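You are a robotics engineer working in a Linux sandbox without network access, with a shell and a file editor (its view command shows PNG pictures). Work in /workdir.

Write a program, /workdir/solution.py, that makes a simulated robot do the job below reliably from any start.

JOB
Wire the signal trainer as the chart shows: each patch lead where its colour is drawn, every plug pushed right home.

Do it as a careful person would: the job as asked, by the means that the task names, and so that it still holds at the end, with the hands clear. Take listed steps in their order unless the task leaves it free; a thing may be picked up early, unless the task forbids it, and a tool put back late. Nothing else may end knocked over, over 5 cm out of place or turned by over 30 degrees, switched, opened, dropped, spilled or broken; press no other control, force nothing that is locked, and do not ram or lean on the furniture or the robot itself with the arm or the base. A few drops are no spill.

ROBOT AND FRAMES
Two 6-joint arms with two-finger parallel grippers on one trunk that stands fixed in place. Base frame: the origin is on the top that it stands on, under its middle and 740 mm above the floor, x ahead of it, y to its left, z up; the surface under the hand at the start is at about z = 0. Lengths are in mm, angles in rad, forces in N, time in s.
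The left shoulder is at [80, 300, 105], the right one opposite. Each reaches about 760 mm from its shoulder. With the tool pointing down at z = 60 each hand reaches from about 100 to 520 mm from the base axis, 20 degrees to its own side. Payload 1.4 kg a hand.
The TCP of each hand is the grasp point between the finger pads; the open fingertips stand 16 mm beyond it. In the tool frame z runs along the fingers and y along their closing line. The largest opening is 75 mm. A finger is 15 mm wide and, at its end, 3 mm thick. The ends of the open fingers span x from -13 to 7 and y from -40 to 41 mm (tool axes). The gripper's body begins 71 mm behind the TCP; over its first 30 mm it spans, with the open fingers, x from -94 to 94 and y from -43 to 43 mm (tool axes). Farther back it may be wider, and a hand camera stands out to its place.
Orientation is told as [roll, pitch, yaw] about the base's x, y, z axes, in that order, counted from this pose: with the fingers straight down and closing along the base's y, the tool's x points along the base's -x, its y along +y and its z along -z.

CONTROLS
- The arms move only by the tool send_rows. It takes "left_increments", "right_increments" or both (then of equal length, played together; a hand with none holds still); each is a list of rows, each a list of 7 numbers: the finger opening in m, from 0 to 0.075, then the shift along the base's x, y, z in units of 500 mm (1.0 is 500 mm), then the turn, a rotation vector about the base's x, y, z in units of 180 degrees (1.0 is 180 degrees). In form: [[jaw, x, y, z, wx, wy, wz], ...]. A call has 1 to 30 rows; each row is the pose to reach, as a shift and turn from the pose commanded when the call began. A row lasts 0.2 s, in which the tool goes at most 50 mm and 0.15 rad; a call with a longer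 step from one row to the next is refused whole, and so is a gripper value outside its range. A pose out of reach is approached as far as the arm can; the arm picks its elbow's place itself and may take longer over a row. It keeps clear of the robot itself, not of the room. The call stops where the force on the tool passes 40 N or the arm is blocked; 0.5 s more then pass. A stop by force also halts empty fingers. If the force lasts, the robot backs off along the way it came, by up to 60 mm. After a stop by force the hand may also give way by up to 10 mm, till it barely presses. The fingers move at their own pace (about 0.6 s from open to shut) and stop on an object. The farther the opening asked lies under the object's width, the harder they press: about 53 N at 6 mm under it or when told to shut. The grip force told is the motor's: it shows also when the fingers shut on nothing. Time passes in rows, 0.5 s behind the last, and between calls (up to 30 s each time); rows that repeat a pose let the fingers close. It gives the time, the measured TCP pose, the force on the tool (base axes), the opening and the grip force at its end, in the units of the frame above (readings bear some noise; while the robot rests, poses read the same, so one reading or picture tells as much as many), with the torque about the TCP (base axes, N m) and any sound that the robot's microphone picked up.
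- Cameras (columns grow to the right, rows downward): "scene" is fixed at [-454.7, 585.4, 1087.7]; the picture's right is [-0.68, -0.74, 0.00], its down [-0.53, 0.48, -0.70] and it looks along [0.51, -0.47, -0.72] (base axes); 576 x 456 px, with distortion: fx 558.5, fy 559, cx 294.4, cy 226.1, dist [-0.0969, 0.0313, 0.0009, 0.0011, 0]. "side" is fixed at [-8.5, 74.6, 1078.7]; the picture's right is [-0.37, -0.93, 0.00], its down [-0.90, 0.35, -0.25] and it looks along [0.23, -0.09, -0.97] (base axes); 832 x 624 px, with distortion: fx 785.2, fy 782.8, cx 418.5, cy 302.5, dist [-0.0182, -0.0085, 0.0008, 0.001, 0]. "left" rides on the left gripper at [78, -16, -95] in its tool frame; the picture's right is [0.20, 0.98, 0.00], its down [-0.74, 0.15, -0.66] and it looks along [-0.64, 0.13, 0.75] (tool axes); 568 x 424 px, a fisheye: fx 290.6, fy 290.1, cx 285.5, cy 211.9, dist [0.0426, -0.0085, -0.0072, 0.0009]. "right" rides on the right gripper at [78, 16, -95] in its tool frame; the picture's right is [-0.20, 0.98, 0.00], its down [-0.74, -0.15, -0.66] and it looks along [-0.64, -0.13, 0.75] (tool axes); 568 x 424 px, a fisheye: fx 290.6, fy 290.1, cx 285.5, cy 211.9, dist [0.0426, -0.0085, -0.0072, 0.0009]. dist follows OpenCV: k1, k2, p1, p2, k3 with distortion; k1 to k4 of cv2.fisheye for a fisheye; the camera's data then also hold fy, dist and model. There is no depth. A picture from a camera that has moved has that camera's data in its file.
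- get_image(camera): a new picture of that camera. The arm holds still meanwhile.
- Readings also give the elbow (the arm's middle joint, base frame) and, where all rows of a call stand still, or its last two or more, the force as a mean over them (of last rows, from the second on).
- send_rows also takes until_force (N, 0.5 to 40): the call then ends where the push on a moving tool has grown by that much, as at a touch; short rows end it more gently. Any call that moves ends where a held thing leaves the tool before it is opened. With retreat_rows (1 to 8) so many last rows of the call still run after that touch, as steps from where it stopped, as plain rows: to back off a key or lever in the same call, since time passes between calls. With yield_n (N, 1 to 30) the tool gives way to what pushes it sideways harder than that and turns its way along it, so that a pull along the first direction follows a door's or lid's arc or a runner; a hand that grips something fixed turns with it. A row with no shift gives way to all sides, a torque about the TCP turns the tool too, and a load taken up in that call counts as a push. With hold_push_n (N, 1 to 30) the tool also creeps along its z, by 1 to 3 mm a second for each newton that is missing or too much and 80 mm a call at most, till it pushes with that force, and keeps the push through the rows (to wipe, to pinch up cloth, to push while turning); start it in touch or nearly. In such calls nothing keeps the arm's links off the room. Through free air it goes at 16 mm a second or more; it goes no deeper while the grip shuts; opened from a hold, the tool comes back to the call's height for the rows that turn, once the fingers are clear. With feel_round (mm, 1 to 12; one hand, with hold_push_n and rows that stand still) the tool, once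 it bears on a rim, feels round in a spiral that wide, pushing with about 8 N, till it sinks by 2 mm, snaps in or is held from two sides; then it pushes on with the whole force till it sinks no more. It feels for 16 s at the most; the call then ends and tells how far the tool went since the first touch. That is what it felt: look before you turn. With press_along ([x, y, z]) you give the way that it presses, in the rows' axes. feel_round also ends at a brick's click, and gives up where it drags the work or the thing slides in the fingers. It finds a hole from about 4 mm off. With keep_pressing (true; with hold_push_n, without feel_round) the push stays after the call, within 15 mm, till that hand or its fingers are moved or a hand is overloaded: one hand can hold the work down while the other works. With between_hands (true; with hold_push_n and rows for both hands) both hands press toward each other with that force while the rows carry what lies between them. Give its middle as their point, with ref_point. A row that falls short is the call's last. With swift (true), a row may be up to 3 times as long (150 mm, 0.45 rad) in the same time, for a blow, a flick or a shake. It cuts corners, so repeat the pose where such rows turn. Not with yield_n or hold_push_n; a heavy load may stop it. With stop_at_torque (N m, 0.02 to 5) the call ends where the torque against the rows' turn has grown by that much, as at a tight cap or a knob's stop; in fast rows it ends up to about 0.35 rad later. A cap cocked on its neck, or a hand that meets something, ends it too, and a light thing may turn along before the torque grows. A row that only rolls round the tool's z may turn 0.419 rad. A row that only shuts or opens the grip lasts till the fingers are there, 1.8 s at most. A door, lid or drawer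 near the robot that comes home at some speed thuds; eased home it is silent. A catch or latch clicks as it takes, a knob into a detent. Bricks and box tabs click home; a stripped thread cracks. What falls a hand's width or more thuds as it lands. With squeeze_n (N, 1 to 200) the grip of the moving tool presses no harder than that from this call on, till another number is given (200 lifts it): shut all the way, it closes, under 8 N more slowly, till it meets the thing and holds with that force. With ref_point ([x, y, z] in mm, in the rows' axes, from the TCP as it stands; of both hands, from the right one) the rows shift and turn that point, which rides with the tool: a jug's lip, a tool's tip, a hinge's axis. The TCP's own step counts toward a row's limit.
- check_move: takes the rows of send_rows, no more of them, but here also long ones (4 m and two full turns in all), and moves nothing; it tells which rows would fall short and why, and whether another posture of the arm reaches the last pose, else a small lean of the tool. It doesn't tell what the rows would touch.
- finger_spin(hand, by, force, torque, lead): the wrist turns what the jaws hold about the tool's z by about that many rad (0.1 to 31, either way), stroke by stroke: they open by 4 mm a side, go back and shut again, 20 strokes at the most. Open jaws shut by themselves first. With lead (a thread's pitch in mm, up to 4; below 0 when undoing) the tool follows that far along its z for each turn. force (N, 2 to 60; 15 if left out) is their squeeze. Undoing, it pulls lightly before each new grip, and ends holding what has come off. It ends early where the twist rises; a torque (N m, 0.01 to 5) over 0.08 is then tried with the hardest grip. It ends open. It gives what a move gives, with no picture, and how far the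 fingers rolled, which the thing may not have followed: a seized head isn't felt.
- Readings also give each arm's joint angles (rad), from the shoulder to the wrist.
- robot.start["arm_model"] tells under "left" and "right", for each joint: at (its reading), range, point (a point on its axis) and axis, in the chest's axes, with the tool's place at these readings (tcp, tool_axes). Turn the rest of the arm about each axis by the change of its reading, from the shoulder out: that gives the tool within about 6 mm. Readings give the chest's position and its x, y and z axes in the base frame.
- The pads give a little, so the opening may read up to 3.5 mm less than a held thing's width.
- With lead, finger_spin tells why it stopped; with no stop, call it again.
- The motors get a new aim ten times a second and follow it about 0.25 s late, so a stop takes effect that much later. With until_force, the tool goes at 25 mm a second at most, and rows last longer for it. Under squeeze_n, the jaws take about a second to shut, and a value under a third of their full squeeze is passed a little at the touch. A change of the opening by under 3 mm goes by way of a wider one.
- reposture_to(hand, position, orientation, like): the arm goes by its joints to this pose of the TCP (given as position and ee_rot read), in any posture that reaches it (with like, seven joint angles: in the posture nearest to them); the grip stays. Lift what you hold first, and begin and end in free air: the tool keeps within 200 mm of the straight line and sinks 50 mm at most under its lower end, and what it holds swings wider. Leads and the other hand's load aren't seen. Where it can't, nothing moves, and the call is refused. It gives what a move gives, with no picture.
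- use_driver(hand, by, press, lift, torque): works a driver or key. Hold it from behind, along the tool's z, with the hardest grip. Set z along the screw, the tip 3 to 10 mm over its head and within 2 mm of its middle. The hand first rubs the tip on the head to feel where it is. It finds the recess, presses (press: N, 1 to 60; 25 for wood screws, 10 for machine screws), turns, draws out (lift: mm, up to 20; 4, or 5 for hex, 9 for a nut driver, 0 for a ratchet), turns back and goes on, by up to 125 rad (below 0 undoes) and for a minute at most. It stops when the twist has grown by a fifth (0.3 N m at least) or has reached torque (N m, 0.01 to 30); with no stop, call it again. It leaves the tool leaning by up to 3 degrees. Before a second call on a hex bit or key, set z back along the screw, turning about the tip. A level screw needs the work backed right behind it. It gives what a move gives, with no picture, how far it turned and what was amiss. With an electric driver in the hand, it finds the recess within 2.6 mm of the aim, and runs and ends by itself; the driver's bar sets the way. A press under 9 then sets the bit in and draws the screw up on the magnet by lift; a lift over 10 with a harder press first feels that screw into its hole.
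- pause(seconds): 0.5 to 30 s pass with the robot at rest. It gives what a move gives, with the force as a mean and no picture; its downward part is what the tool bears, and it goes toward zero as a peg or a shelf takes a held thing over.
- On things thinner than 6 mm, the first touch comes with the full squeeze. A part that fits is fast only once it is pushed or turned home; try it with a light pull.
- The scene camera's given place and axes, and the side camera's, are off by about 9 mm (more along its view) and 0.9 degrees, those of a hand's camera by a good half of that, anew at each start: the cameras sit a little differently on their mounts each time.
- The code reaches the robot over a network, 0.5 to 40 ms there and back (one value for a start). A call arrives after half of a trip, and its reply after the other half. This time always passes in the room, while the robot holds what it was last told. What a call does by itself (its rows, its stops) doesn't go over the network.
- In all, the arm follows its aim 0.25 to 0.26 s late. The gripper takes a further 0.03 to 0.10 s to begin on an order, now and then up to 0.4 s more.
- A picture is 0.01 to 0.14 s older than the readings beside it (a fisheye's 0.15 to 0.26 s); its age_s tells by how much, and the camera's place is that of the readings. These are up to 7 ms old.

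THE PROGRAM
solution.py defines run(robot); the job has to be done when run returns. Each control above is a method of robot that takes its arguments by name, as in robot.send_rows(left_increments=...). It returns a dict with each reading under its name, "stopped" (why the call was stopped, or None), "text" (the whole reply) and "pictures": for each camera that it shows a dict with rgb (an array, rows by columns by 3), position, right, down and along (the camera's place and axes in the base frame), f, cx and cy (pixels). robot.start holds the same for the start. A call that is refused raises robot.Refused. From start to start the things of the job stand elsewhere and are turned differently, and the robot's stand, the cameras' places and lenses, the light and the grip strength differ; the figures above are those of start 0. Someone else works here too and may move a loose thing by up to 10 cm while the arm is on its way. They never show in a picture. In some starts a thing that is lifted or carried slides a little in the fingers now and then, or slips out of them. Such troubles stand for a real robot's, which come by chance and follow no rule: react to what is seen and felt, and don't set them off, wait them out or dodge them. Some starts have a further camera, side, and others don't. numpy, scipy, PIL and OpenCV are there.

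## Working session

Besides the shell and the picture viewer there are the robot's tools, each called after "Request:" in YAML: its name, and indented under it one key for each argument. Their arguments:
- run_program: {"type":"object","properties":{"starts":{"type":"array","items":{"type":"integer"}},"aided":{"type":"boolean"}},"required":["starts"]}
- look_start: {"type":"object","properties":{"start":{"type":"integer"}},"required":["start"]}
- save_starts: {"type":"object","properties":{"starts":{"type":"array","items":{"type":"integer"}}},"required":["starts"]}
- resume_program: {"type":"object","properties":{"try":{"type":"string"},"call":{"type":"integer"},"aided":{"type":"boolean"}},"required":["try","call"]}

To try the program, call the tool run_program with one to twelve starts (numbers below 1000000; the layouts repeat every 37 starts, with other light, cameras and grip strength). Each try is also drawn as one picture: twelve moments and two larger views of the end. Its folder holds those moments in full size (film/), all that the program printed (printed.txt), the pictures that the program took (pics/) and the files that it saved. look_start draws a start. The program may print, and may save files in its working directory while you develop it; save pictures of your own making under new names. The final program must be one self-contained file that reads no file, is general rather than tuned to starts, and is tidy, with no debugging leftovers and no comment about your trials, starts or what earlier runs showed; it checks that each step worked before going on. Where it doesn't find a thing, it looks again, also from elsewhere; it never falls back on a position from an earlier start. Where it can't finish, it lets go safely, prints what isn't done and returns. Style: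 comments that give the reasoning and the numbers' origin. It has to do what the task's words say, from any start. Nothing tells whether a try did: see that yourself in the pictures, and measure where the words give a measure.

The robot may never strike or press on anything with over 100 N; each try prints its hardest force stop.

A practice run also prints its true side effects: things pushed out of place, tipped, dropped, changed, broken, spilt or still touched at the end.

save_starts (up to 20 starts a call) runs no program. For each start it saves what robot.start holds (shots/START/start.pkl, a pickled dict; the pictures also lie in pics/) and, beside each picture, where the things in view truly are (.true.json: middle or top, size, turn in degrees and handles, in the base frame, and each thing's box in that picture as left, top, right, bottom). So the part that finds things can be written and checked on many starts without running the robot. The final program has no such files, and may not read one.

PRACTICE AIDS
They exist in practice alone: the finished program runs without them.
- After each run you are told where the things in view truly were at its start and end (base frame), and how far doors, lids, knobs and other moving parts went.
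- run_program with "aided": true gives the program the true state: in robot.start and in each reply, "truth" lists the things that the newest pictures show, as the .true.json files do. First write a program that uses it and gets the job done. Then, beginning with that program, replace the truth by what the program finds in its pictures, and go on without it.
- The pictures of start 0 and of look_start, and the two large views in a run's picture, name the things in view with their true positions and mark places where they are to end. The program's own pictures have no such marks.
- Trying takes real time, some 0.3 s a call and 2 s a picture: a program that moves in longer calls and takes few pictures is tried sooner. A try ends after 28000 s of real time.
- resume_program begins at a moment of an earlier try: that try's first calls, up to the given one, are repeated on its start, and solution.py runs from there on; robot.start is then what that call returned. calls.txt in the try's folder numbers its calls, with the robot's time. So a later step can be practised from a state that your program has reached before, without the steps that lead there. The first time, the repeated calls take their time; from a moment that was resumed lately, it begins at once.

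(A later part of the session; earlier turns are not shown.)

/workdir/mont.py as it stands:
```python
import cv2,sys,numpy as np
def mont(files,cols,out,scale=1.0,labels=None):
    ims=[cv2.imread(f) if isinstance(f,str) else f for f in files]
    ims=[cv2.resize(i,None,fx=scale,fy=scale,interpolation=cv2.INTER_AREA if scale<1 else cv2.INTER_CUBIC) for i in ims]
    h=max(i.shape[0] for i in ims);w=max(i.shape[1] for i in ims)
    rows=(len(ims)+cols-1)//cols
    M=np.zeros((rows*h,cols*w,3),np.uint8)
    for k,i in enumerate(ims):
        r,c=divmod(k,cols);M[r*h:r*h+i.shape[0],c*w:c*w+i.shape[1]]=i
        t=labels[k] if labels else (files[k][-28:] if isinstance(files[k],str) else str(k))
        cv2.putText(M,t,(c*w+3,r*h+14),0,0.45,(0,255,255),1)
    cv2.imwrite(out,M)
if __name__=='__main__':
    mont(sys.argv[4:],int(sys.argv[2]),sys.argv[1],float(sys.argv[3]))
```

```bash
cd /workdir && cat src/g_setup.py
```

```text
# ---------------------------------------------------------------- getting to know the place

class Setback(Exception):
    """A step did not work; the job goes on with a new look."""


class Lost(Setback):
    """A loose plug cannot be seen, or not be reached."""


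class Workplace:
    """The arms, what they know of the bench, and their ways through free air."""
    LEG = 80.                           # mm between checks for a cable that has caught the hand

    def __init__(self, robot):
        self.robot = robot
        self.arms = [Arm(robot, hand) for hand in ('left', 'right')]
        self.bench = Bench(self.arms)
        self.workers = []               # arms that reach the trainer
        self.active = None
        self.wiring = {}                # colour: its two sockets
        self.edges = []                 # the table's, in the trainer's frame
        self.recent = collections.deque(maxlen=10)      # the latest views
        self.shaken = False             # whether the trainer may have been moved

    def look(self, arm):
        view = arm.look()
        view.sight = open_sight(view)
        self.recent.append(view)
        DBG.look(self, view)  #DBG
        return view

    def lifted(self, arm, q, height):
        """Motor angles from q straight up to `height`."""
        p, R = arm.place(q)
        return np.vstack([q, arm.reach(vec(p[0], p[1], np.arange(height, p[2] + 2, -20)[::-1]), R)])

    def way(self, arm, goal, lowest):
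        """Motor angles up, across and down to `goal`, on the lowest way that is clear.

        The joints swing the hand out toward the chart, so the way across may have to be bent inward.
        """
        heights, ways = (0, 110, 140, 170, 210), []
        line = np.linspace(arm.pose[0], arm.place(goal)[0], 12)
        if norm(line[-1] - line[0]) > 50 and self.bench.floor(line).any():
            # The empty hand goes over the cables' arches; a held lead would drag its other end along.
            heights = (165, 210, 135) if self.bench.seated and arm.jaw else (135, 170, 210)
        for height, inward in sorted(itertools.product(heights, (0, 40, 80, 140)),
                                     key=lambda way: heights.index(way[0]) + way[1] / 50):
            up, down = (self.lifted(arm, q, max(height, lowest)) for q in (arm.q, goal))
            across = np.linspace(up[-1], down[-1], 25)[1:-1]
            if inward:
                (p, R), bow = arm.place(across), np.sin(np.arange(1, 24) * np.pi / 24) ** .6
                across = arm.reach(p - inward * bow[:, None] * heading(bearing(p - arm.kin.base)), R)
            path = np.vstack([up[-1], across, down[::-1]])      # straight up is always the way out
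            room = self.bench.room(arm, path, max(arm.jaw, 12), 0., arm.held)
            spare = (room - np.minimum(12, np.linspace(room[0], room[-1], len(room)) - 3)).min()
            if arm.tether:
                spare = min(spare, arm.tether.along(np.vstack([up, path]))[2].min() / 3 - 3)
            ways.append((spare, np.vstack([up[1:], across[2::3] if inward else across[:0], down[::-1]])))
            if spare >= 0:
                DBG.say('travel', arm.hand, 'way', height, inward, 'to', self.bench.local(arm.place(goal)[0]))  #DBG
                return ways[-1][1]
        spare, path = max(ways, key=lambda way: way[0])
        DBG.say('travel', arm.hand, 'spare', round(spare), 'to', self.bench.local(arm.place(goal)[0]))  #DBG
        if spare < -10:
            raise Setback('no clear way for the %s arm' % arm.hand)
        return path

    def advance(self, arm, path, hold=1):
        """Follows a path leg by leg; returns the number of legs left undone.

        A cable that catches the hand bends the soft wrist long before the force stops the arm,
        and before the trainer slides. The hand then goes back along that leg.
        """
        path = np.vstack([arm.q, path])
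        steps = norm(np.diff(arm.kin.forward(path)[0], axis=0)) + 40 * norm(np.diff(path[:, 3:], axis=0))
        length = np.r_[0, np.cumsum(steps + 1e-6)]
        legs = int(length[-1] / self.LEG) + 1 if self.bench.seated or not arm.jaw else 1
        for left in range(legs, 0, -1):
            begin, end = length[-1] * (1 - np.array([left, left - 1]) / legs)
            marks = np.r_[begin, length[(length > begin + 3) & (length < end - 3)], end]
            leg = np.array([np.interp(marks, length, q) for q in path.T]).T
            stopped = arm.follow(leg[1:], hold=hold * (left == 1), touching=left > 1)
            if stopped and 'held thing' in stopped and arm.width > 9.5:     # the plug only settled in the grip
                stopped = arm.follow(leg[-1:], hold=hold)
            if stopped or arm.held_back(.06 if left > 1 else .12):
                DBG.snag(self, arm, left, legs)  #DBG
                arm.follow(leg[max(norm(leg - arm.q).argmin() - 1, 0)::-1])
                self.shaken = True
                return left
        return 0

    def unhook(self, arm, attempt):
        """Tries to shed a cable that has caught the empty hand.

        Nearer to the panel the cable is slack. There the hand rises upright, or dips its camera
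        and backs away, or spins one way or the other.
        """
        p, R = arm.pose
        spot, side, arm.jaw = (p + self.bench.world(MIDDLE)) * [.5, .5, 0], bearing(R[:, 0]), 40.
        back, height, tilt = np.array([[(0, 150, 0), (0, 260, 0)], [(0, 170, -55), (90, 170, -55)],
                                       [(0, 190, 0)] * 2, [(0, 190, 0)] * 2][attempt]).T
        path = arm.reach(spot - back[:, None] * heading(side) + height[:, None] * UP, tool_axes(side, tilt * DEG))
        path[:, 5] = arm.q[5] + wrap(path[:, 5] - arm.q[5]) + np.array([0, (0, 0, 2.6, -2.6)[attempt]])
        path = arm.kin.limited(path)
        DBG.say('== UNHOOK', attempt)  #DBG
        with contextlib.suppress(Setback):
            if not self.advance(arm, self.way(arm, path[0], 0)) and self.bench.room(arm, np.linspace(*path, 9), 40).min() > 0:
                self.advance(arm, path[1:])

    def travel(self, arm, goal, lowest=0., hold=1):
        """Takes an arm to the motor angles `goal`, with the other one out of its way."""
        if self.active not in (None, arm):
            self.park(self.active)
        self.active, jaw = arm, arm.jaw
        for attempt in range(5):
            left = self.advance(arm, self.way(arm, goal, lowest), hold)
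            if not left:
                return
            if left == 1 or not jaw or attempt == 4:    # something is in the way, or a held lead is caught
                raise Setback('the %s arm was held up on its way' % arm.hand)
            self.unhook(arm, attempt)
            arm.jaw = jaw

    def park(self, arm):
        """Folds an arm back over its own side of the table."""
        self.active = arm
        for yaw, lean in ((.15, -.45), (.6, -.3), (.15, -.2)):
            with contextlib.suppress(Setback):
                self.travel(arm, np.array([yaw * np.sign(arm.kin.base[1]), lean, 1.85, 1.15, np.pi / 2, 0]), 170)
                self.active = None
                return
        raise Setback('the %s arm does not come clear' % arm.hand)

    def look_at(self, arm, target, distances=(190, 230), lowest=120., unlike=(), near=None, **options):
        """A picture of the target from a direction unlike that of the given views, in a posture
        near the given one; None if it is out of reach."""
        q, cost = self.bench.viewpoints(arm, target, distances, lowest, **options)
        p, R = arm.place(q)
        cost += .15 * norm(q - arm.q) if near is None else .6 * norm(q - near)
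        for view in unlike:
            cost += 3 * ramp(norm(unit(p + R @ arm.mount.t - target) - unit(view.t - target)), .55, 0)
        for i in np.argsort(cost)[:3]:
            with contextlib.suppress(Setback):
                if cost[i] < np.inf:
                    self.travel(arm, q[i], lowest, hold=2)
                    return self.look(arm)
        return None

    # ------------------------------------------------------------ trainer and arms

    def place_trainer(self, x, y, yaw):
        """The table's edges were seen from the trainer, so they get better with its place."""
        bench = self.bench
        bench.t, bench.yaw = vec(x, y, 0), yaw
        bench.edges = [(bench.R @ normal, offset + bench.t @ bench.R @ normal) for normal, offset in self.edges]

    def find_trainer(self, pictures):
        """Roughly, from the pictures of the fixed cameras."""
        views = [View(picture) for picture in pictures]
        fits = [search_panel(view, (120, 640, -760, 560), 2., np.arange(-40, 41, 1.5) * DEG) for view in views]
        if max(fits)[0] < 4.5:          # of 14 sockets; clutter reaches about 3
            raise Setback('the trainer was not found')
        self.edges = find_edges([view.within(vec(x, y, 0), turn(2, yaw))
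                                 for view, (score, x, y, yaw) in zip(views, fits) if score > 4.5])
        self.place_trainer(*max(fits)[1:])

    def locate_trainer(self):
        """Looks whether the trainer still stands where it did; two views must agree that it does not."""
        bench, views = self.bench, []
        arm = self.active if self.active in self.workers else self.workers[-1]
        places, arm.jaw = [np.r_[bench.world(MIDDLE)[:2], bench.yaw]], SHUT
        for _ in range(4):
            view = self.look_at(arm, bench.world(MIDDLE), (230, 270), 165, unlike=views)
            views += [view] if view else []
            placed = view and self.print.register(self.print.search(view.within(bench.t, bench.R)))
            if placed:
                R = view.R @ placed.R.T
                place = np.r_[(view.t + R @ (MIDDLE - placed.t))[:2], bearing(R[:, 0])]
                # The calibration is good to about 2 mm and 0.5 degrees.
                agree = [i for i, other in enumerate(places) if norm((place - other) / [4, 4, 1.3 * DEG]) < 1]
                DBG.say('trainer', (place - places[0]) / [1, 1, DEG], agree)  #DBG
                if agree and agree[0]:
                    x, y, bench.yaw = (place + places[agree[0]]) / 2
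                    bench.t = (vec(x, y, 0) - bench.R @ MIDDLE) * [1, 1, 0]
                if agree:
                    break
                places.append(place)
        self.shaken = False

    def calibrate(self, sightings):
        """Fits the arms' errors and the trainer's place to the sockets seen in many views."""
        bench, n = self.bench, len(SPREAD)
        arms = [arm for arm in self.arms if any(view.arm is arm for view, _ in sightings)]
        data = []
        for arm in arms:
            views, found = zip(*[s for s in sightings if s[0].arm is arm])
            data.append((np.array([v.q for v in views]), np.array([v.lag for v in views]),
                         np.repeat(np.arange(len(views)), [len(f) for f in found]),
                         SOCKETS[[i for f in found for i in f]], np.array([uv for f in found for uv in f.values()])))

        def misfits(x):
            for k, (arm, (q, lag, index, sockets, pixels)) in enumerate(zip(arms, data)):
                errors = USUAL + SPREAD * x[3 + n * k:][:n]
                (p, R), (t, M) = arm.place(q, lag, errors), arm.camera(errors)
                points = sockets @ turn(2, x[2]).T + vec(x[0], x[1], 0)
                yield arm.mount.lens(apply(inv(R @ M)[index], points - (p + R @ t)[index])) - pixels
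        x = np.concatenate([bench.t[:2], [bench.yaw]] + [(arm.errors - USUAL) / SPREAD for arm in arms])
        # The sockets of one view share its error, so each counts as if it were 2 px uncertain.
        x = least_squares(lambda x: np.r_[np.vstack(list(misfits(x))).ravel() / 2, x[3:]], x,
                          x_scale=np.r_[10, 10, .03, np.ones(len(x) - 3)]).x
        self.place_trainer(*x[:3])
        for k, arm in enumerate(arms):
            arm.errors = USUAL + SPREAD * x[3 + n * k:][:n]
        return np.concatenate([np.sqrt(np.bincount(d[2], norm(e) ** 2) / np.bincount(d[2]))
                               for d, e in zip(data, misfits(x))])

    def refreshed(self, view):
        """A view placed anew by the latest calibration."""
        placed = view.arm.view(view.picture, view.q, view.lag)
        placed.sight, placed.width = view.sight, view.width
        return placed

    def tour(self):
        """Looks at the panel from postures as unlike as possible; returns the views."""
        bench, sightings, views = self.bench, [], []
        self.workers = [arm for arm in self.arms if norm(bench.world(CASE.mean(0)) - arm.kin.base) < 560]
        for arm in sorted(self.workers, key=lambda arm: norm(bench.t - arm.kin.base)):
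            visited, good, arm.jaw = [], 0, SHUT
            while good < 10 and len(visited) < 18:
                # The first view keeps well away, as the trainer's place may be 40 mm off until then.
                options = [bench.viewpoints(arm, bench.world(vec(x, y, TOP)), (170, 210, 250), 120 if good > 2 else 165)
                           for x in (-70, -20) for y in (-60, 0, 60)]
                q, cost = (np.concatenate(part) for part in zip(*options))
                if visited:
                    cost -= 5 * norm((q[:, None] - visited) * [1.5, 1, 1, 1, 1.3, .6]).min(1) * min(1, .3 + .25 * good)
                if cost.min() == np.inf:
                    break
                visited.append(q[cost.argmin()])
                try:
                    self.travel(arm, visited[-1], 140, hold=2)
                except Setback:
                    continue
                views.append(self.look(arm))
                found = find_collars(views[-1].within(bench.t, bench.R), 40 if good > 2 else 110)
                DBG.say('tour', arm.hand, len(found))  #DBG
                if len(found) >= 6:
                    good += 1
                    sightings.append((views[-1], found))
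                    errors = self.calibrate(sightings)
            if good < 6:
                self.workers.remove(arm)
        if not self.workers:
            raise Setback('the hand cameras did not get to see the panel')
        if np.median(errors) > 2 or errors.max() > 6:   # px; a sound fit leaves under 1
            raise Setback('the trainer did not stay in its place')
        DBG.say('calibrated', errors, bench.t, bench.yaw / DEG, [a.errors * np.r_[[1e3] * 18, 1, 1, 1, [1e3] * 5] for a in self.workers])  #DBG
        placed = [resect(self.refreshed(view).within(bench.t, bench.R), SOCKETS[list(found)],
                         np.array(list(found.values())), .7, 4., .015) for view, found in sightings]
        for arm in self.workers:
            arm.white = panel_white([view for view in placed if view.arm is arm])
        self.print = Print(placed)
        return [self.refreshed(view) for view in views]

    def study_chart(self):
        """Looks at the chart from several sides, until two views place it and it is plain to read."""
        bench, views, sights = self.bench, [], []
        for attempt in range(10):
            target = bench.world(vec(190, (0, 60, -60)[attempt % 3], CHART_MIDDLE - 15))
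            arm = self.active if self.active in self.workers and attempt < 5 else self.workers[attempt % len(self.workers)]
            view = self.look_at(arm, target, (260, 300, 340), 150, unlike=views, tilts=(-75, -60, -45))
            if view:
                views.append(view)
                pose, contrast = find_chart(bench, view)
                DBG.say('chart', contrast)  #DBG
                if contrast > .38:      # a true fit gives 0.4 to 0.6
                    sights.append((pose, view))
            wiring = read_chart(sights) if len(sights) > (attempt < 5) else None
            if wiring:
                self.wiring, bench.chart = wiring, chart_foot(sights)
                DBG.say('chart', bench.local(bench.chart[0]), (bench.chart[1] - bench.yaw) / DEG, self.wiring)  #DBG
                return
        raise Setback('the chart could not be read')

    def prepare(self):
        """Finds the trainer, calibrates the arms on it and reads the chart; returns the views of the panel.

        If that fails, the arms are folded back, as they may hide the trainer, and all is done anew.
        """
        pictures = {k: v for k, v in self.robot.start['pictures'].items() if k in ('scene', 'side')}
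        self.bench.t = vec(900, 0, 0)   # out of the way until it is found
        for attempt in range(3):
            try:
                self.find_trainer(pictures.values())
                views = self.tour()
                self.study_chart()
                return views
            except Setback as setback:
                DBG.say('SETBACK', setback)  #DBG
                if attempt == 2:
                    raise
            for arm in self.arms:
                arm.errors = USUAL.copy()
                with contextlib.suppress(Setback):
                    self.park(arm)
            pictures = {k: self.robot.get_image(camera=k)['pictures'][k] for k in pictures}
```

```bash
cd /workdir && cat po.py; grep -n "outside" runs/044_start46/log.txt | head -30; ls runs/044_start46 | head -20; cat dev.py
```

```text
from dev import *
import sys,re
# usage: po.py run cols start:call ...  the outside pictures (side, scene) taken next after a call, about the hand
ims=[];L=[]
for a in sys.argv[3:]:
    s,n=a.split(':'); d=f'runs/{sys.argv[1]}_start{s}'
    calls=[int(m.group(1)) for m in re.finditer(r'\[(\d+)\] outside',open(d+'/log.txt').read())]
    k=[i for i,c in enumerate(calls) if c>=int(n)][0]
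    r=[r for r in records(d) if r[1]=='view' and r[0]<=calls[k]][-1]
    for cam in('side','scene'):
        F=sorted(glob.glob(f'{d}/pics/*_{cam}.png'),key=lambda f:int(f.split('/')[-1].split('_')[0]))[1:]
        if not F: continue
        j=json.load(open(F[k][:-3]+'json')); j['rgb']=cv2.imread(F[k]); v=View(j); R=150 if cam=='side' else 100
        ims.append(cv2.resize(crop(v,v.project(r[2].t*[1,1,.6]),1,R)[0],(350,350),interpolation=cv2.INTER_CUBIC)); L.append(f'{s}:{calls[k]}')
mont(ims,int(sys.argv[2]),'v/a.png',1,labels=L)
356:[517] outside
439:[649] outside
441:[652] outside
495:[758] outside
497:[761] outside
545:[826] outside
625:[979] outside
653:[1023] outside
655:[1026] outside
736:[1149] outside
781:[1256] outside
786:[1262] outside
847:[1362] outside
880:[1437] outside
924:[1520] outside
948:[1560] outside
968:[1613] outside
calls.txt
ck_1035.pkl
ck_1105.pkl
ck_124.pkl
ck_1259.pkl
ck_1440.pkl
ck_1523.pkl
ck_1570.pkl
ck_1616.pkl
ck_168.pkl
ck_224.pkl
ck_25.pkl
ck_285.pkl
ck_377.pkl
ck_399.pkl
ck_451.pkl
ck_504.pkl
ck_574.pkl
ck_655.pkl
ck_70.pkl
import glob,pickle,os,json,time
for _f in sorted(glob.glob('/workdir/src/*.py')): exec(compile(open(_f).read(),_f,'exec'))
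np.set_printoptions(precision=1,suppress=True,linewidth=170)
from mont import mont
class Fake:
    def __init__(s,start): s.start=start
def draw_box(im,view,m,A,k=1,o=(0,0),col=(255,0,255)):
    P=lambda p:tuple(np.round(((view.project(m+A@np.array(p,float))-o+.5)*k-.5)*16).astype(int).tolist())
    for a in(-1,1):
        for b in(-1,1):
            for p,q in(((-13,6*a,6*b),(13,6*a,6*b)),((13*a,-6,6*b),(13*a,6,6*b)),((13*a,6*b,-6),(13*a,6*b,6))): cv2.line(im,P(p),P(q),col,1,cv2.LINE_AA,4)
    cv2.circle(im,P((TIP,0,0)),24,col,-1,cv2.LINE_AA,4)
def crop(view,uv,k=3,r=45):
    o=np.round(uv).astype(int)-r; im=cv2.warpAffine(view.rgb,np.array([[1.,0,-o[0]],[0,1,-o[1]]]),(2*r,2*r)); return cv2.resize(im,None,fx=k,fy=k,interpolation=cv2.INTER_CUBIC),o
def crop_box(view,m,A,k=3,r=45):
    im,o=crop(view,view.project(m+A[:,0]*6),k,r); draw_box(im,view,m,A,k,o); return im[...,::-1]
class Counted:
    """counts calls so that checkpoints can be resumed"""
    def __init__(s,robot,n=0): s._r=robot; s.n=n; s.start=robot.start; s.Refused=robot.Refused; s.truth=None; s.t=0
    def __getattr__(s,k):
        f=getattr(s._r,k)
        def g(**kw):
            s.n+=1; t0=time.time(); r=f(**kw); DBG.spent[int(k=='get_image')]+=time.time()-t0
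            if 'truth' in r and r['truth']: s.truth=r['truth']
            s.t=r.get('time',s.t)
            if r.get('stopped'): DBG.say('   STOP',r['stopped'][:80])
            for key in r:
                if 'sound' in key or 'heard' in key or 'reach' in key: DBG.say('   ',key,str(r[key])[:90])
            return r
        return g
def slim(v):
    w=copy.copy(v); w.picture=None; w.hand=v.arm.hand; w.white=v.arm.white; w.cam=v.arm.camera(); w.arm=None; w.sight=None; w.rgb=cv2.imencode('.png',v.rgb)[1]; return w
def unslim(w):
    v=copy.copy(w); v.rgb=cv2.imdecode(w.rgb,1)
    class A: white=w.white; camera=staticmethod(lambda:w.cam)
    v.arm=A; v.sight=open_sight(v); return v
class DBG:
    robot=None; read=[]; gauge={}; spent=np.zeros(2); t0=time.time()
    @staticmethod
    def begin(robot): DBG.robot=Counted(robot); return DBG.robot
    @staticmethod
    def say(*a):
        if DBG.robot: print(f'[{DBG.robot.n}]',*[round(float(x),2) if isinstance(x,(float,np.floating)) else x for x in a],file=open('log.txt','a'),flush=True)
    @staticmethod
    def record(*a):
        if DBG.robot: pickle.dump((DBG.robot.n,)+a,open('data.pkl','ab'))
    @staticmethod
    def look(W,v):
        v.call=DBG.robot.n; v.truth=DBG.robot.truth; DBG.record('view',slim(v),W.bench.t,W.bench.yaw,W.bench.chart,dict(W.bench.seated))
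    @staticmethod
    def check(W,tag):
        if W.robot.t>CAP or open('log.txt').read().count('] BUG')>2 or W.robot.t>600 and not W.bench.seated: DBG.say('== CAP',len(W.bench.seated)); raise Cap()
        r=W.robot; W.robot=None; keep=W.recent; W.recent=collections.deque(maxlen=10)
        for a in W.arms: a.robot=None
        import gzip
        pickle.dump((W,r.n),gzip.open(f'ck_{r.n}.pkl','wb',1)); DBG.say('CHECKPOINT',tag,'t',r.t,'wall',time.time()-DBG.t0,'moves,pics',DBG.spent,'cpu',time.process_time()); W.robot=r; W.recent=keep
        for a in W.arms: a.robot=r
    @staticmethod
    def load(robot,f):
        import gzip
        W,n=pickle.load(gzip.open(f,'rb')); DBG.robot=W.robot=Counted(robot,n)
        for a in W.arms: a.robot=W.robot
        return upgrade(W)
    @staticmethod
    def plug(colour,near):
        T=[t for t in DBG.robot.truth or [] if t['name']==colour+' banana plug']
        if T: t=min(T,key=lambda t:norm(near-t['centre'])); return np.array(t['centre']),t['tilt'],t['yaw']
    @staticmethod
    def plugs(W,view,colour,found):
        if not DBG.robot or view.t is None: return
        fresh=getattr(view,'call',-1)==DBG.robot.n
        if fresh: DBG.say('plugs',colour,*[show(W,f) for f in found if f[0]>.35])
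        for i,(q,x,sure,*_) in enumerate(found):
            q=[q]
            if fresh and q[0]>.4: cv2.imwrite(f'close_{DBG.robot.n:03d}_{i}.png',crop_box(view,x[:3],plug_axes(x),2,55))
            t=DBG.plug(colour,x[:3]) if fresh and q[0]>.75 else None
            if t and norm(t[0]-x[:3])<30: DBG.gauge[view.arm.hand]=(x[:3]+4.5*plug_axes(x)[:,0]-t[0])*[1,1,0]
    @staticmethod
    def snap(W,arm):
        arm.send([arm.q+arm.lag],touching=True,hold=0) if 0 else None
        v=W.look(arm); DBG.say('snap')
    @staticmethod
    def box(view,pose,tag):
        if DBG.robot: cv2.imwrite(f'{tag}_{DBG.robot.n:03d}.png',crop_box(view,pose[:3],plug_axes(pose),2,55))
    @staticmethod
    def outside(W):
        for k in ('side','scene'):
            if k in W.robot.start['pictures']: W.robot.get_image(camera=k)
        DBG.say('outside')
    @staticmethod
    def trial(W):
        if int(W.bench.t[1])%2: return
        def show():
            arm=W.active; arm.jaw=SHUT; W.look_at(arm,W.bench.world(vec(-40,50,TOP)),(250,280),185,tilts=(-15,0,15)); DBG.say('trial view')
        show(); W.attempt('yellow',W.wring,'yellow'); show()
    shots=0
    @staticmethod
    def snag(W,arm,left,legs):
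        DBG.say('== SNAG',left,legs,arm.stopped or '',((abs(arm.aim-arm.q)-PLAY)*1e3).round(),'tcp',W.bench.local(arm.pose[0]).round(),'F',arm.force)
        if DBG.shots<8: DBG.shots+=1; DBG.outside(W)
    @staticmethod
    def setback(W,e):
        if not isinstance(e,Setback): DBG.say('BUG',traceback.format_exc()[-900:])
        DBG.say('SETBACK',e); DBG.outside(W)
    @staticmethod
    def stuck(W,arm,mouth):
        v=W.look(arm); t=DBG.plug(W.colour,mouth); DBG.say('STUCK',t and (t[0][2],t[1]))
        cv2.imwrite(f'stuck_{DBG.robot.n:03d}.png',crop(v,v.project(mouth+8*UP),2,60)[0][...,::-1])
    @staticmethod
    def grip(W,arm):
        v=W.look(arm); T=true_grip(arm,W.colour,arm.held[3]); F=lambda g:'%s %.0f'%(g[:3],g[3]/DEG)
        DBG.say('taken',F(arm.held),*(['truth',F(T)] if T is not None else [])); DBG.record('taken',W.colour,arm.held,T)
    @staticmethod
    def held(W,arm,view,colour,before,lens,sc):
        g=arm.held; T=true_grip(arm,colour,g[3])
        F=lambda g:'%s %.0f'%(g[:3],g[3]/DEG)
        DBG.say('held',F(before),'->',F(g),'sc %.0f far %.0f@%.0f'%sc,'w',arm.width,*(['truth',F(T)] if T is not None else []))
        DBG.record('held',colour,before,g,T)
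        cv2.imwrite(f'held_{DBG.robot.n:03d}.png',crop_box(lens,*held_plug(g),2,55))
    @staticmethod
    def sight(W,view,loc,socket,mouth):
        arm=view.arm; t,M=arm.camera(); R=loc.R@M.T; p=loc.t-R@t; tip=p+R@(PAD if arm.held is None else held_tip(arm.held))
        DBG.say('sight',socket,'tip-hole',tip-SOCKETS[socket],'mouth-kin',mouth-W.bench.world(SOCKETS[socket]))
    @staticmethod
    def home(W,arm,colour,socket):
        if not DBG.robot.truth: return
        v=W.look(arm); loc=W.print.register(v.within(W.bench.t,W.bench.R))
        if loc is None: DBG.say('home: no print'); return
        t,M=arm.camera(); R=loc.R@M.T; p=loc.t-R@t; u=-UP@R; m=(SOCKETS[socket]+13*UP-p)@R; g=np.r_[m,np.arctan2(u[0],u[2])]
        DBG.say('HOME grip',m,round(g[3]/DEG),'side',round(u[1]/DEG),'tip err',held_tip(arm.held)-m-TIP*u)
        DBG.record('home',colour,g)
        cv2.imwrite(f'home_{DBG.robot.n:03d}.png',crop_box(v.at(t,M),*held_plug(g),2,55))
def true_grip(arm,colour,near=0.):
    p,R=arm.pose; t=DBG.plug(colour,p); G=DBG.gauge.get(arm.hand)
    if t is None or G is None or norm(t[0]+G-p)>50: return None
    s=np.arange(-120,120,.25)*DEG; u=vec(np.sin(s),0,np.cos(s))@R.T; e=abs(np.degrees(np.arccos(-u[:,2]))-t[1])+.02*abs(s-near)/DEG
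    i=e.argmin(); m=(t[0]+G-4.5*u[i]-p)@R
    return np.r_[m,s[i]]
def records(run):
    f=open(run+'/data.pkl','rb'); out=[]
    while True:
        try: out.append(pickle.load(f))
        except EOFError: return out
def show(W,f):
    q,x,sure,*_=f; return 'q%.2f%s %s %.0f'%(q,'!'*bool(sure),W.bench.local(x[:3]).round().astype(int),wrap(x[3]-W.bench.yaw)/DEG)+(' d%.0f r%.0f'%tuple(x[4:]/DEG) if abs(x[4:]).max()>.08 else '')
def load_ck(f):
    import gzip
    W=pickle.load(gzip.open(f,'rb'))[0]
    for a in W.arms: a.tether=None
    return upgrade(W)
Sighting.__new__.__defaults__=(0.,None)
Plan.__new__=staticmethod(lambda c,*a:tuple.__new__(c,a[:7]))

CAP=2300
class Cap(BaseException): pass
_run=run
def run(robot):
    try: _run(robot)
    except Cap: pass
import traceback
def _guard(f):
    def g(self,*a):
        try: return f(self,*a)
        except (Setback,LookupError,ValueError): raise
        except Exception:
            DBG.say('BUG',traceback.format_exc()[-900:]); raise Setback('bug')
    return g
for _n in ('connect','rehang','reseat','examine','locate_trainer','wring','unblock'): setattr(Job,_n,_guard(getattr(Job,_n)))
def upgrade(W):
    b=W.bench
    if not hasattr(W,'tried'):
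        W.tried=collections.defaultdict(list); W.tangled=set(); W.proud=None; W.taken=None; W.recent=collections.deque(maxlen=10); W.shaken=False
        b.twists={}; W.edges=[(vec(e[0],e[1],0),e[2]) for e in b.edges]; W.place_trainer(*b.t[:2],b.yaw)
        for a in W.arms: a.kin.range[2,0]=.6
    if not hasattr(W,'wrung'): W.wrung={c:[0.] for c in HUES}; W.crossed={}; W.blocked=set()
    return W
```

```bash
cd /workdir && python3 po.py 044 4 46:517 46:649 46:758 46:826 46:979 46:1023 46:1149 46:1362
```

```text
(no output)
```

View /workdir/v/a.png

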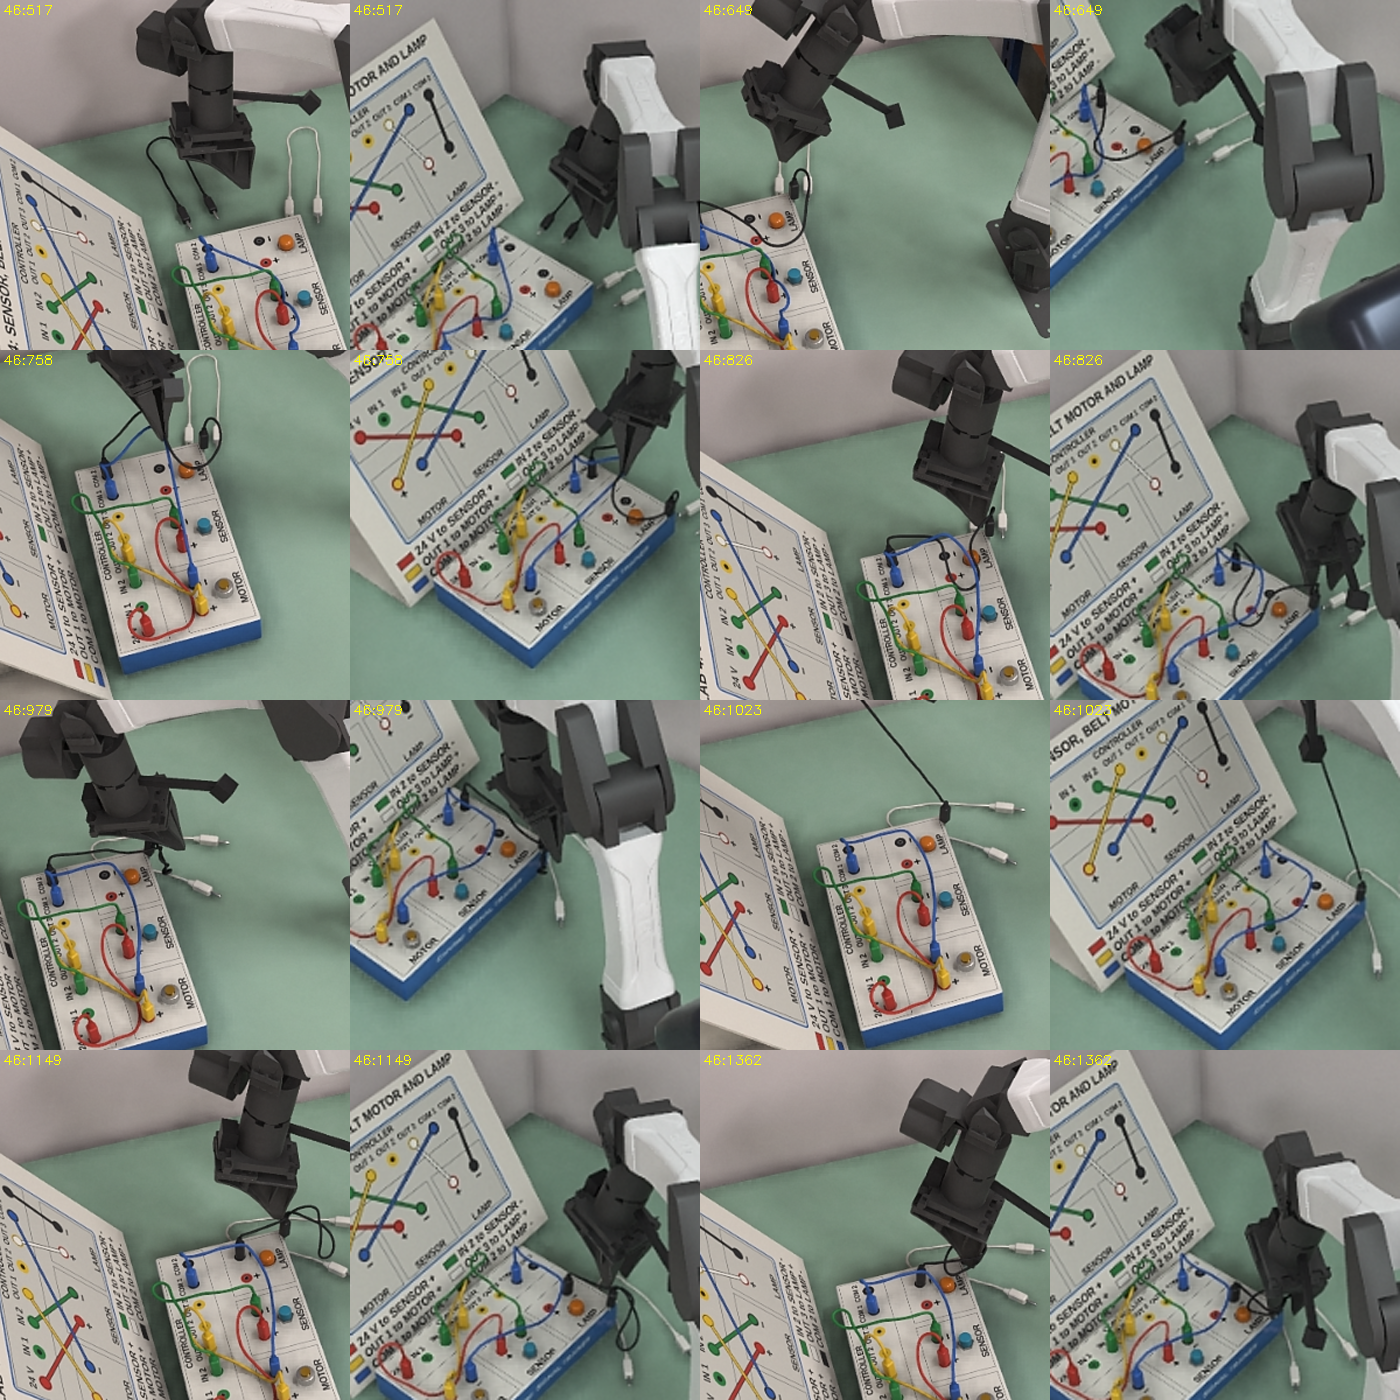

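```bash
cd /workdir && grep -H "== SNAG" runs/044_*/log.txt runs/041_*/log.txt | sed 's/runs\///; s/\/log.txt//' | tr -s ' ' | sed 's/\[ /[/g; s/\. / /g; s/\.\]/]/g' | sed 's/the commanded pose is now the measured one//' | cut -c1-200 | head -60; cat src/b_arm.py
```

```text
044_start39:[989] == SNAG 2 5 [23 19 7 56 120 -5] tcp [-156 -11 150] F [12.5 0.9 0.4]
044_start39:[1464] == SNAG 4 6 [42 29 -7 22 101 -10] tcp [-119 45 162] F [13.9 5.4 -0.7]
044_start39:[1470] == SNAG 3 4 [81 9 14 93 176 22] tcp [-137 47 143] F [17.3 -4.2 -3 ]
044_start46:[515] == SNAG 2 3 [4 74 135 85 -13 -12] tcp [-72 -239 51] F [-1.9 2.2 -1.1]
044_start46:[647] == SNAG 4 4 stopped in row 5 (right hand): the held thing left the tool;  [-7 51 53 37 21 117] tcp [-130 -131 137] F [2.6 -2.5 3.2]
044_start46:[756] == SNAG 4 6 [66 -8 14 102 156 20] tcp [-79 -107 136] F [-1.2 18.9 -5.2]
044_start46:[824] == SNAG 2 4 [4 5 -4 120 -11 33] tcp [-132 -142 86] F [9.7 -6 -0.1]
044_start46:[1021] == SNAG 1 5 [17 54 3 168 -9 -7] tcp [-7 -129 382] F [0.6 -1.7 -6.7]
044_start46:[1147] == SNAG 2 4 [3 4 -13 163 36 22] tcp [-132 -139 105] F [11.6 -4.6 0.9]
044_start46:[1260] == SNAG 4 4 stopped in row 4 (right hand): the held thing left the tool;  [-4 12 125 125 3 -9] tcp [-135 -127 123] F [-0.2 0 -0.1]
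044_start46:[1360] == SNAG 2 4 [-0 14 27 207 3 43] tcp [-148 -118 78] F [14 -7.8 -1.5]
044_start46:[1434] == SNAG 5 5 [-1 44 50 71 -6 -8] tcp [-121 -116 97] F [-7.1 7.8 -22 ]
044_start46:[1557] == SNAG 1 5 [6 51 44 164 -9 -2] tcp [-71 -118 403] F [-1.2 -2.4 -15.5]
044_start58:[950] == SNAG 2 5 stopped in row 10 (right hand): the arm was blocked (forearm on something outside);  [67 -13 110 117 4 132] tcp [-134 -199 132] F [9.7 -0.5 2 ]
044_start58:[1107] == SNAG 2 5 stopped in row 5 (right hand): the arm was blocked (forearm on something outside);  [12 10 84 99 27 13] tcp [-135 -182 131] F [-0.4 -0.6 -3.4]
044_start58:[1129] == SNAG 1 1 stopped in row 4 (right hand): the arm was blocked (forearm on something outside);  [98 288 199 154 40 236] tcp [-204 -93 87] F [-1.2 -2.5 -3.9]
044_start58:[1193] == SNAG 2 3 stopped in row 2 (right hand): the arm was blocked;  [83 127 216 11 85 -7] tcp [-225 -32 445] F [-2.6 0.2 -5.1]
044_start58:[1485] == SNAG 1 2 stopped in row 6 (right hand): the arm was blocked (upper arm on something outside);  [50 75 3 14 13 2] tcp [-200 -127 73] F [12.7 7.6 0.3]
044_start58:[1489] == SNAG 1 1 stopped in row 3 (right hand): the arm was blocked (forearm on something outside);  [72 352 274 220 42 176] tcp [-213 -107 99] F [-1.1 -1 -4 ]
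044_start58:[1503] == SNAG 2 2 stopped in row 4 (right hand): the arm was blocked (forearm on something outside);  [56 30 17 11 12 30] tcp [-184 -102 46] F [-1.6 0.7 0 ]
044_start62:[459] == SNAG 3 5 [-0 60 193 105 33 2] tcp [33 -218 180] F [-5.5 5.9 -2.4]
041_start0:[469] == SNAG 5 7 [-0 15 13 69 5 -5] tcp [-6 160 29] F [8.1 12.3 0.8]
041_start0:[482] == SNAG 7 7 [-1 16 5 68 9 -6] tcp [41 188 23] F [-2.2 -3.5 4.9]
041_start0:[487] == SNAG 7 7 [0 68 21 94 1 -10] tcp [41 187 19] F [-1.4 -2.6 1.8]
041_start0:[492] == SNAG 7 7 [-4 49 -8 148 2 -3] tcp [48 203 15] F [-3.6 -8 5.5]
041_start0:[497] == SNAG 7 7 [-8 37 6 127 12 -9] tcp [52 193 17] F [-1.1 -1 7.9]
041_start0:[502] == SNAG 7 7 [-1 23 3 130 -10 -11] tcp [49 195 16] F [1.8 2.1 5.8]
041_start0:[507] == SNAG 7 7 [-4 45 -10 130 12 -4] tcp [50 185 18] F [-4.7 -10.7 4.7]
041_start0:[512] == SNAG 7 7 [-4 39 -3 190 8 -6] tcp [48 197 15] F [3.2 2.1 7.5]
041_start0:[517] == SNAG 7 7 [-3 29 -11 106 -3 -2] tcp [48 193 18] F [-6.3 -8.9 3.3]
041_start0:[520] == SNAG 7 7 [-3 37 1 174 -6 -11] tcp [49 198 15] F [-2.2 -3.2 6.1]
041_start0:[523] == SNAG 6 6 [-4 23 9 114 -1 -8] tcp [48 195 16] F [-7 -9.6 4.2]
041_start0:[526] == SNAG 7 7 [-9 14 8 80 -1 -10] tcp [51 183 19] F [-6.4 -11.9 0.7]
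041_start0:[529] == SNAG 6 6 [0 34 20 179 -9 -9] tcp [49 190 16] F [3.9 4.1 7.3]
041_start0:[532] == SNAG 6 6 [-0 62 10 148 11 -4] tcp [51 180 19] F [-4.8 -10.3 4.6]
041_start0:[535] == SNAG 7 7 [-1 7 24 124 13 -7] tcp [47 189 17] F [-2.2 -5.8 3.1]
041_start0:[538] == SNAG 6 6 [-5 49 -11 147 -1 -4] tcp [50 194 18] F [-5.1 -9.6 3.5]
041_start0:[541] == SNAG 7 7 [-5 12 14 87 -3 -8] tcp [48 189 17] F [-6 -9.4 2.8]
041_start0:[544] == SNAG 6 6 [-2 18 31 111 -9 -6] tcp [46 187 19] F [-5 -10.5 1.6]
041_start0:[547] == SNAG 7 7 [-3 16 7 131 -4 1] tcp [47 189 17] F [-4.2 -9.9 1.3]
041_start0:[550] == SNAG 7 7 [-1 33 16 162 -12 -1] tcp [48 193 16] F [-1.1 -2.8 5.2]
041_start0:[553] == SNAG 7 7 [-4 48 -8 135 -3 4] tcp [46 186 19] F [-1.8 -4.3 4.8]
041_start0:[556] == SNAG 7 7 [-4 -0 44 114 -4 -7] tcp [43 192 17] F [-4.2 -9.3 2.8]
041_start0:[559] == SNAG 6 6 [-3 49 -7 141 13 -1] tcp [46 180 19] F [-3.2 -7.1 6.6]
041_start0:[561] == SNAG 7 7 stopped in row 4 (right hand): the force on the tool passed its limit at 40 N (the readings are from after the stop);  [-2 16 15 135 12 -10] tcp [42 188 19] F [3.2 5.4 1.6
041_start0:[564] == SNAG 6 6 [-6 57 16 127 12 -2] tcp [42 173 25] F [-1.2 -2.7 3.3]
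041_start0:[567] == SNAG 7 7 [-4 49 15 100 -6 -9] tcp [31 165 17] F [-4.6 -9.7 2.8]
041_start0:[570] == SNAG 6 6 [-2 54 -12 117 -5 -11] tcp [39 172 28] F [1 1.7 5 ]
041_start0:[572] == SNAG 7 7 stopped in row 4 (right hand): the force on the tool passed its limit at 40 N (the readings are from after the stop);  [1 21 -9 58 -5 -5] tcp [30 163 19] F [-0.3 0.7 -0.2]
041_start0:[576] == SNAG 6 7 [-7 -13 31 148 -9 -6] tcp [22 156 23] F [-0.7 -2.7 -2.1]
041_start0:[579] == SNAG 6 6 [13 68 51 173 0 -7] tcp [22 166 20] F [-2.9 -2.8 11.4]
041_start0:[582] == SNAG 7 7 [1 96 14 132 13 -5] tcp [13 150 13] F [0.5 5.7 17.8]
041_start0:[585] == SNAG 6 6 [2 -14 -2 99 11 -3] tcp [13 159 23] F [-2.7 -3.4 -2.5]
041_start0:[588] == SNAG 9 9 [-8 11 4 68 -4 -3] tcp [10 143 20] F [-0.2 2.9 5.8]
041_start0:[591] == SNAG 5 5 [-6 2 36 99 -3 -9] tcp [8 153 24] F [7.9 14.1 0.2]
041_start0:[594] == SNAG 7 7 [-7 40 10 -14 4 -11] tcp [6 138 22] F [7.7 17.5 -0.9]
041_start0:[597] == SNAG 5 5 [-8 14 16 77 -14 -12] tcp [6 144 25] F [8.6 17.7 2.9]
041_start0:[602] == SNAG 4 6 [16 16 -7 140 17 2] tcp [-5 113 136] F [5.6 9.4 3.9]
041_start0:[604] == SNAG 4 4 stopped in row 3 (right hand): the force on the tool passed its limit at 40 N (the readings are from after the stop);  [2 98 29 -4 12 2] tcp [-14 103 72] F [-5.3 -10.8 -3 
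041_start1:[704] == SNAG 4 6 [-2 28 3 82 -0 -8] tcp [-59 158 36] F [5.9 10.4 0.8]


# ---------------------------------------------------------------- one arm

STIFFNESS = np.array([80., 80., 80., 10., 10., 10.])        # of the joint servos, N m/rad
PLAY = np.array([9., 15., 15., 14., 14., 12.]) * 1e-3       # friction torque over stiffness, rad
# What is calibrated, as (usual value, spread): joint zeros (rad), sag under weight (rad/N m),
# backlash of the gears (rad), the camera's shift (mm) and turn (rad) on its mount, and the
# lean of the arm's base (rad).
USUAL, SPREAD = np.array(
    [(0, .015), (0, .01), (0, .01), (0, .035), (0, .035), (0, .035)]
    + [(0, 1e-9), (.0005, .001), (.0005, .001), (.004, .004), (0, .003), (0, 1e-9)]
    + [(.0025, .002), (.0005, .001), (.0005, .001), (.0005, .001), (.001, .002), (.001, .002)]
    + [(0, 5)] * 3 + [(0, .007)] * 3 + [(0, .006)] * 2).T


class Arm:
    """Moves one arm in calibrated coordinates.

    A joint stays put until its aim is PLAY ahead of it, so every aim is given that lead in
    the direction in which the joint has to go. `lag` is the aim's present lead.
    """

    def __init__(self, robot, hand):
        self.robot, self.hand = robot, hand
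        self.kin = Kinematics(robot.start, hand)
        self.errors = USUAL.copy()
        self.lag = np.zeros(6)
        self.jaw = robot.start[hand + '_width']
        self.white = np.ones(3)
        self.held = self.tether = None  # the grip on the plug in hand, and its cable
        self.sounds = ''
        self.mount = View(robot.start['pictures'][hand]).within(*self.read_pose(robot.start))
        self.note(robot.start)

    def read_pose(self, reply):
        return (np.array(reply[self.hand + '_position'], float),
                Rotation.from_euler('xyz', reply[self.hand + '_ee_rot']).as_matrix() @ DOWN)

    def note(self, reply):
        self.reply = reply
        self.sounds += str(reply.get('heard') or '')
        self.q = self.kin.inverse(*self.read_pose(reply))
        self.width = reply[self.hand + '_width']
        self.force = np.array(reply[self.hand + '_force'])
        self.squeeze = reply[self.hand + '_finger_force']

    def bend(self, q, lag=0., errors=None):
        """True joint angles less the motors' angles."""
        errors = self.errors if errors is None else errors
        return errors[:6] + errors[6:12] * self.kin.gravity(q) - errors[12:18] * np.clip(lag / PLAY, -1, 1)

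    def place(self, q, lag=0., errors=None):
        """Where the tool truly is at the motor angles q."""
        errors = self.errors if errors is None else errors
        p, R = self.kin.forward(q + self.bend(q, lag, errors))
        lean = exp_rot(np.r_[errors[24:], 0])
        return (p - self.kin.base) @ lean.T + self.kin.base, lean @ R

    @property
    def pose(self):
        return self.place(self.q, self.lag)

    def solve(self, p, R, lag=0.):
        lean = exp_rot(np.r_[self.errors[24:], 0])
        q = self.kin.inverse((p - self.kin.base) @ lean + self.kin.base, lean.T @ R)
        return q - self.bend(q - self.errors[:6], lag)

    def reach(self, p, R):
        """Motor angles for these places of the TCP. High up or far out the arm cannot keep the tool's
        tilt, which then gives way about the fingertips, no more than it must."""
        axis = np.cross(heading(bearing(p - self.kin.base)), UP)
        q = self.solve(p[:, None], exp_rot(np.arange(0, 76, 3)[:, None] * DEG * axis[:, None]) @ R[..., None, :, :])
        margin = np.minimum(self.kin.range[3, 1] - q[..., 3], q[..., 2] - self.kin.range[2, 0])
        return self.kin.limited(q[np.arange(len(p)), np.minimum(margin, .04).argmax(1)])

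    def camera(self, errors=None):
        """The camera's calibrated place in the tool frame."""
        errors = self.errors if errors is None else errors
        return self.mount.t + errors[18:21], exp_rot(errors[21:24]) @ self.mount.R

    def view(self, picture, q, lag):
        (p, R), (t, M) = self.place(q, lag), self.camera()
        view = View(picture, p + R @ t, R @ M)
        view.arm, view.q, view.lag, view.width = self, q, lag, self.width
        return view

    def look(self):
        picture = self.robot.get_image(camera=self.hand)['pictures'][self.hand]
        return self.view(picture, self.q.copy(), self.lag.copy())

    def send(self, aims, hold=1, touching=False, **options):
        """Plays joint aims as rows; returns why the call was stopped, if it was."""
        before, aims = self.q, np.array([self.q + self.lag, *aims, *[aims[-1]] * hold])
        p, R = self.kin.forward(aims)
        rows = np.c_[np.full(len(aims) - 1, self.jaw / 1000), (p[1:] - p[0]) / 500,
                     log_rot(R[1:] @ R[0].T) / np.pi]
        self.note(self.robot.send_rows(**{self.hand + '_increments': rows.tolist()}, **options))
        self.aim, self.lag = aims[-1], aims[-1] - self.q
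        self.stopped = self.reply['stopped'] or 'out of reach' in self.reply['text'] and abs(self.lag).max() > .1 and 'out of reach'
        if self.tether:
            self.tether = self.tether.after(self.q[None] if self.stopped else aims)
        if self.stopped:
            self.lag = np.zeros(6)          # a stop sets the aim to where the arm is
        elif not touching:
            # A joint that has travelled trails by its whole play, whatever was believed before.
            last = aims[-1] - aims[-2 - hold]
            travelled = (abs(self.q - before) > .02) & (abs(last) > .004)
            self.lag = np.where(travelled, PLAY * np.sign(last), np.clip(self.lag, -PLAY, PLAY))
        return self.stopped

    def held_back(self, bend):
        """Whether something bends the wrist by that many rad or pulls the hand aside, once it has settled."""
        aim = self.aim
        for attempt in range(2):
            strain = abs(aim - self.q) - PLAY
            if strain[3:].max() < bend and strain[:3].max() < .12 and norm(self.force[:2]) < 17:
                return False
            self.lag = aim - self.q
            if not attempt:
                self.send([aim], touching=True)
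        return True

    def play(self, aims, step=35., hold=1, **options):
        """Sends aims in rows of at most `step` mm and 0.11 rad, in as many calls as it takes."""
        for _ in range(12):
            rows, last = [], self.q + self.lag
            for aim in aims:
                p, R = self.kin.forward(np.linspace(last, aim, 9))
                n = int(8 * max(norm(np.diff(p, axis=0)).max() / step,
                                norm(log_rot(R[1:] @ inv(R[:-1]))).max() / .11)) + 1
                rows += list(np.linspace(last, aim, n + 1)[1:])
                last = aim
            if len(rows) + hold <= 30:
                return self.send(rows, hold=hold, **options)
            if self.send(rows[:25], hold=0, **options):
                return self.stopped
            aims = rows[25:]
        return 'the arm does not follow'

    def follow(self, path, **options):
        """Takes the joints through the given motor angles."""
        q, lag, aims = self.q, self.lag, []
        for goal in path:
            moves = abs(goal - q) > .0015
            q, lag = np.where(moves, goal, q), np.where(moves, PLAY * np.sign(goal - q), lag)
            aims.append(q + lag)
        return self.play(aims, **options)

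    def straight(self, p, R=None, pitch=12.):
        """Motor angles along the straight way to a pose."""
        p0, R0 = self.pose
        w = np.zeros(3) if R is None else log_rot(R @ R0.T)
        part = np.linspace(0, 1, int(max(norm(p - p0) / pitch, norm(w) / .09)) + 2)[1:, None]
        return self.solve(p0 + part * (p - p0), exp_rot(part * w) @ R0, self.lag)

    def glide(self, p, R=None, **options):
        return self.follow(self.straight(p, R), **options)

    def pushing(self, p, R, force, point):
        """The aim at which the soft joints hold a pose while the tool's `point` exerts `force`."""
        q = self.solve(p, R)
        return q + self.kin.jacobian(q, point).T @ force / STIFFNESS

    def grip(self, opening, **options):
        self.jaw = opening
        return self.send([self.q + self.lag], hold=0, touching=True, **options)

    def align(self, point, goal):
        """Turns the wrist until the shoulder alone can lower the tool's `point` onto `goal`.

        The large joints stick and slip by 2 to 4 mm at the tool, the wrist by less than 1 mm if it
        always comes slowly from the same side. Returns the joints' remaining changes.
        """
        wrist, used = np.array([0, 0, 0, 1, 1, 0]), [1, 3, 4]
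        for attempt in range(6):
            (p, R), change = self.pose, np.zeros(6)
            change[used] = np.linalg.solve(self.kin.jacobian(self.q, point)[:, used] * 1e3, goal - p - R @ point)
            if attempt == 5 or attempt and norm(change * wrist) < .003:
                return change
            lead = self.lag if attempt else np.where(wrist, PLAY, self.lag)
            aim = self.q + lead + change * wrist
            self.send([aim - back * wrist for back in (.06, .06, .04, .025, .018, .012, .008, .004, 0)], touching=True)
```

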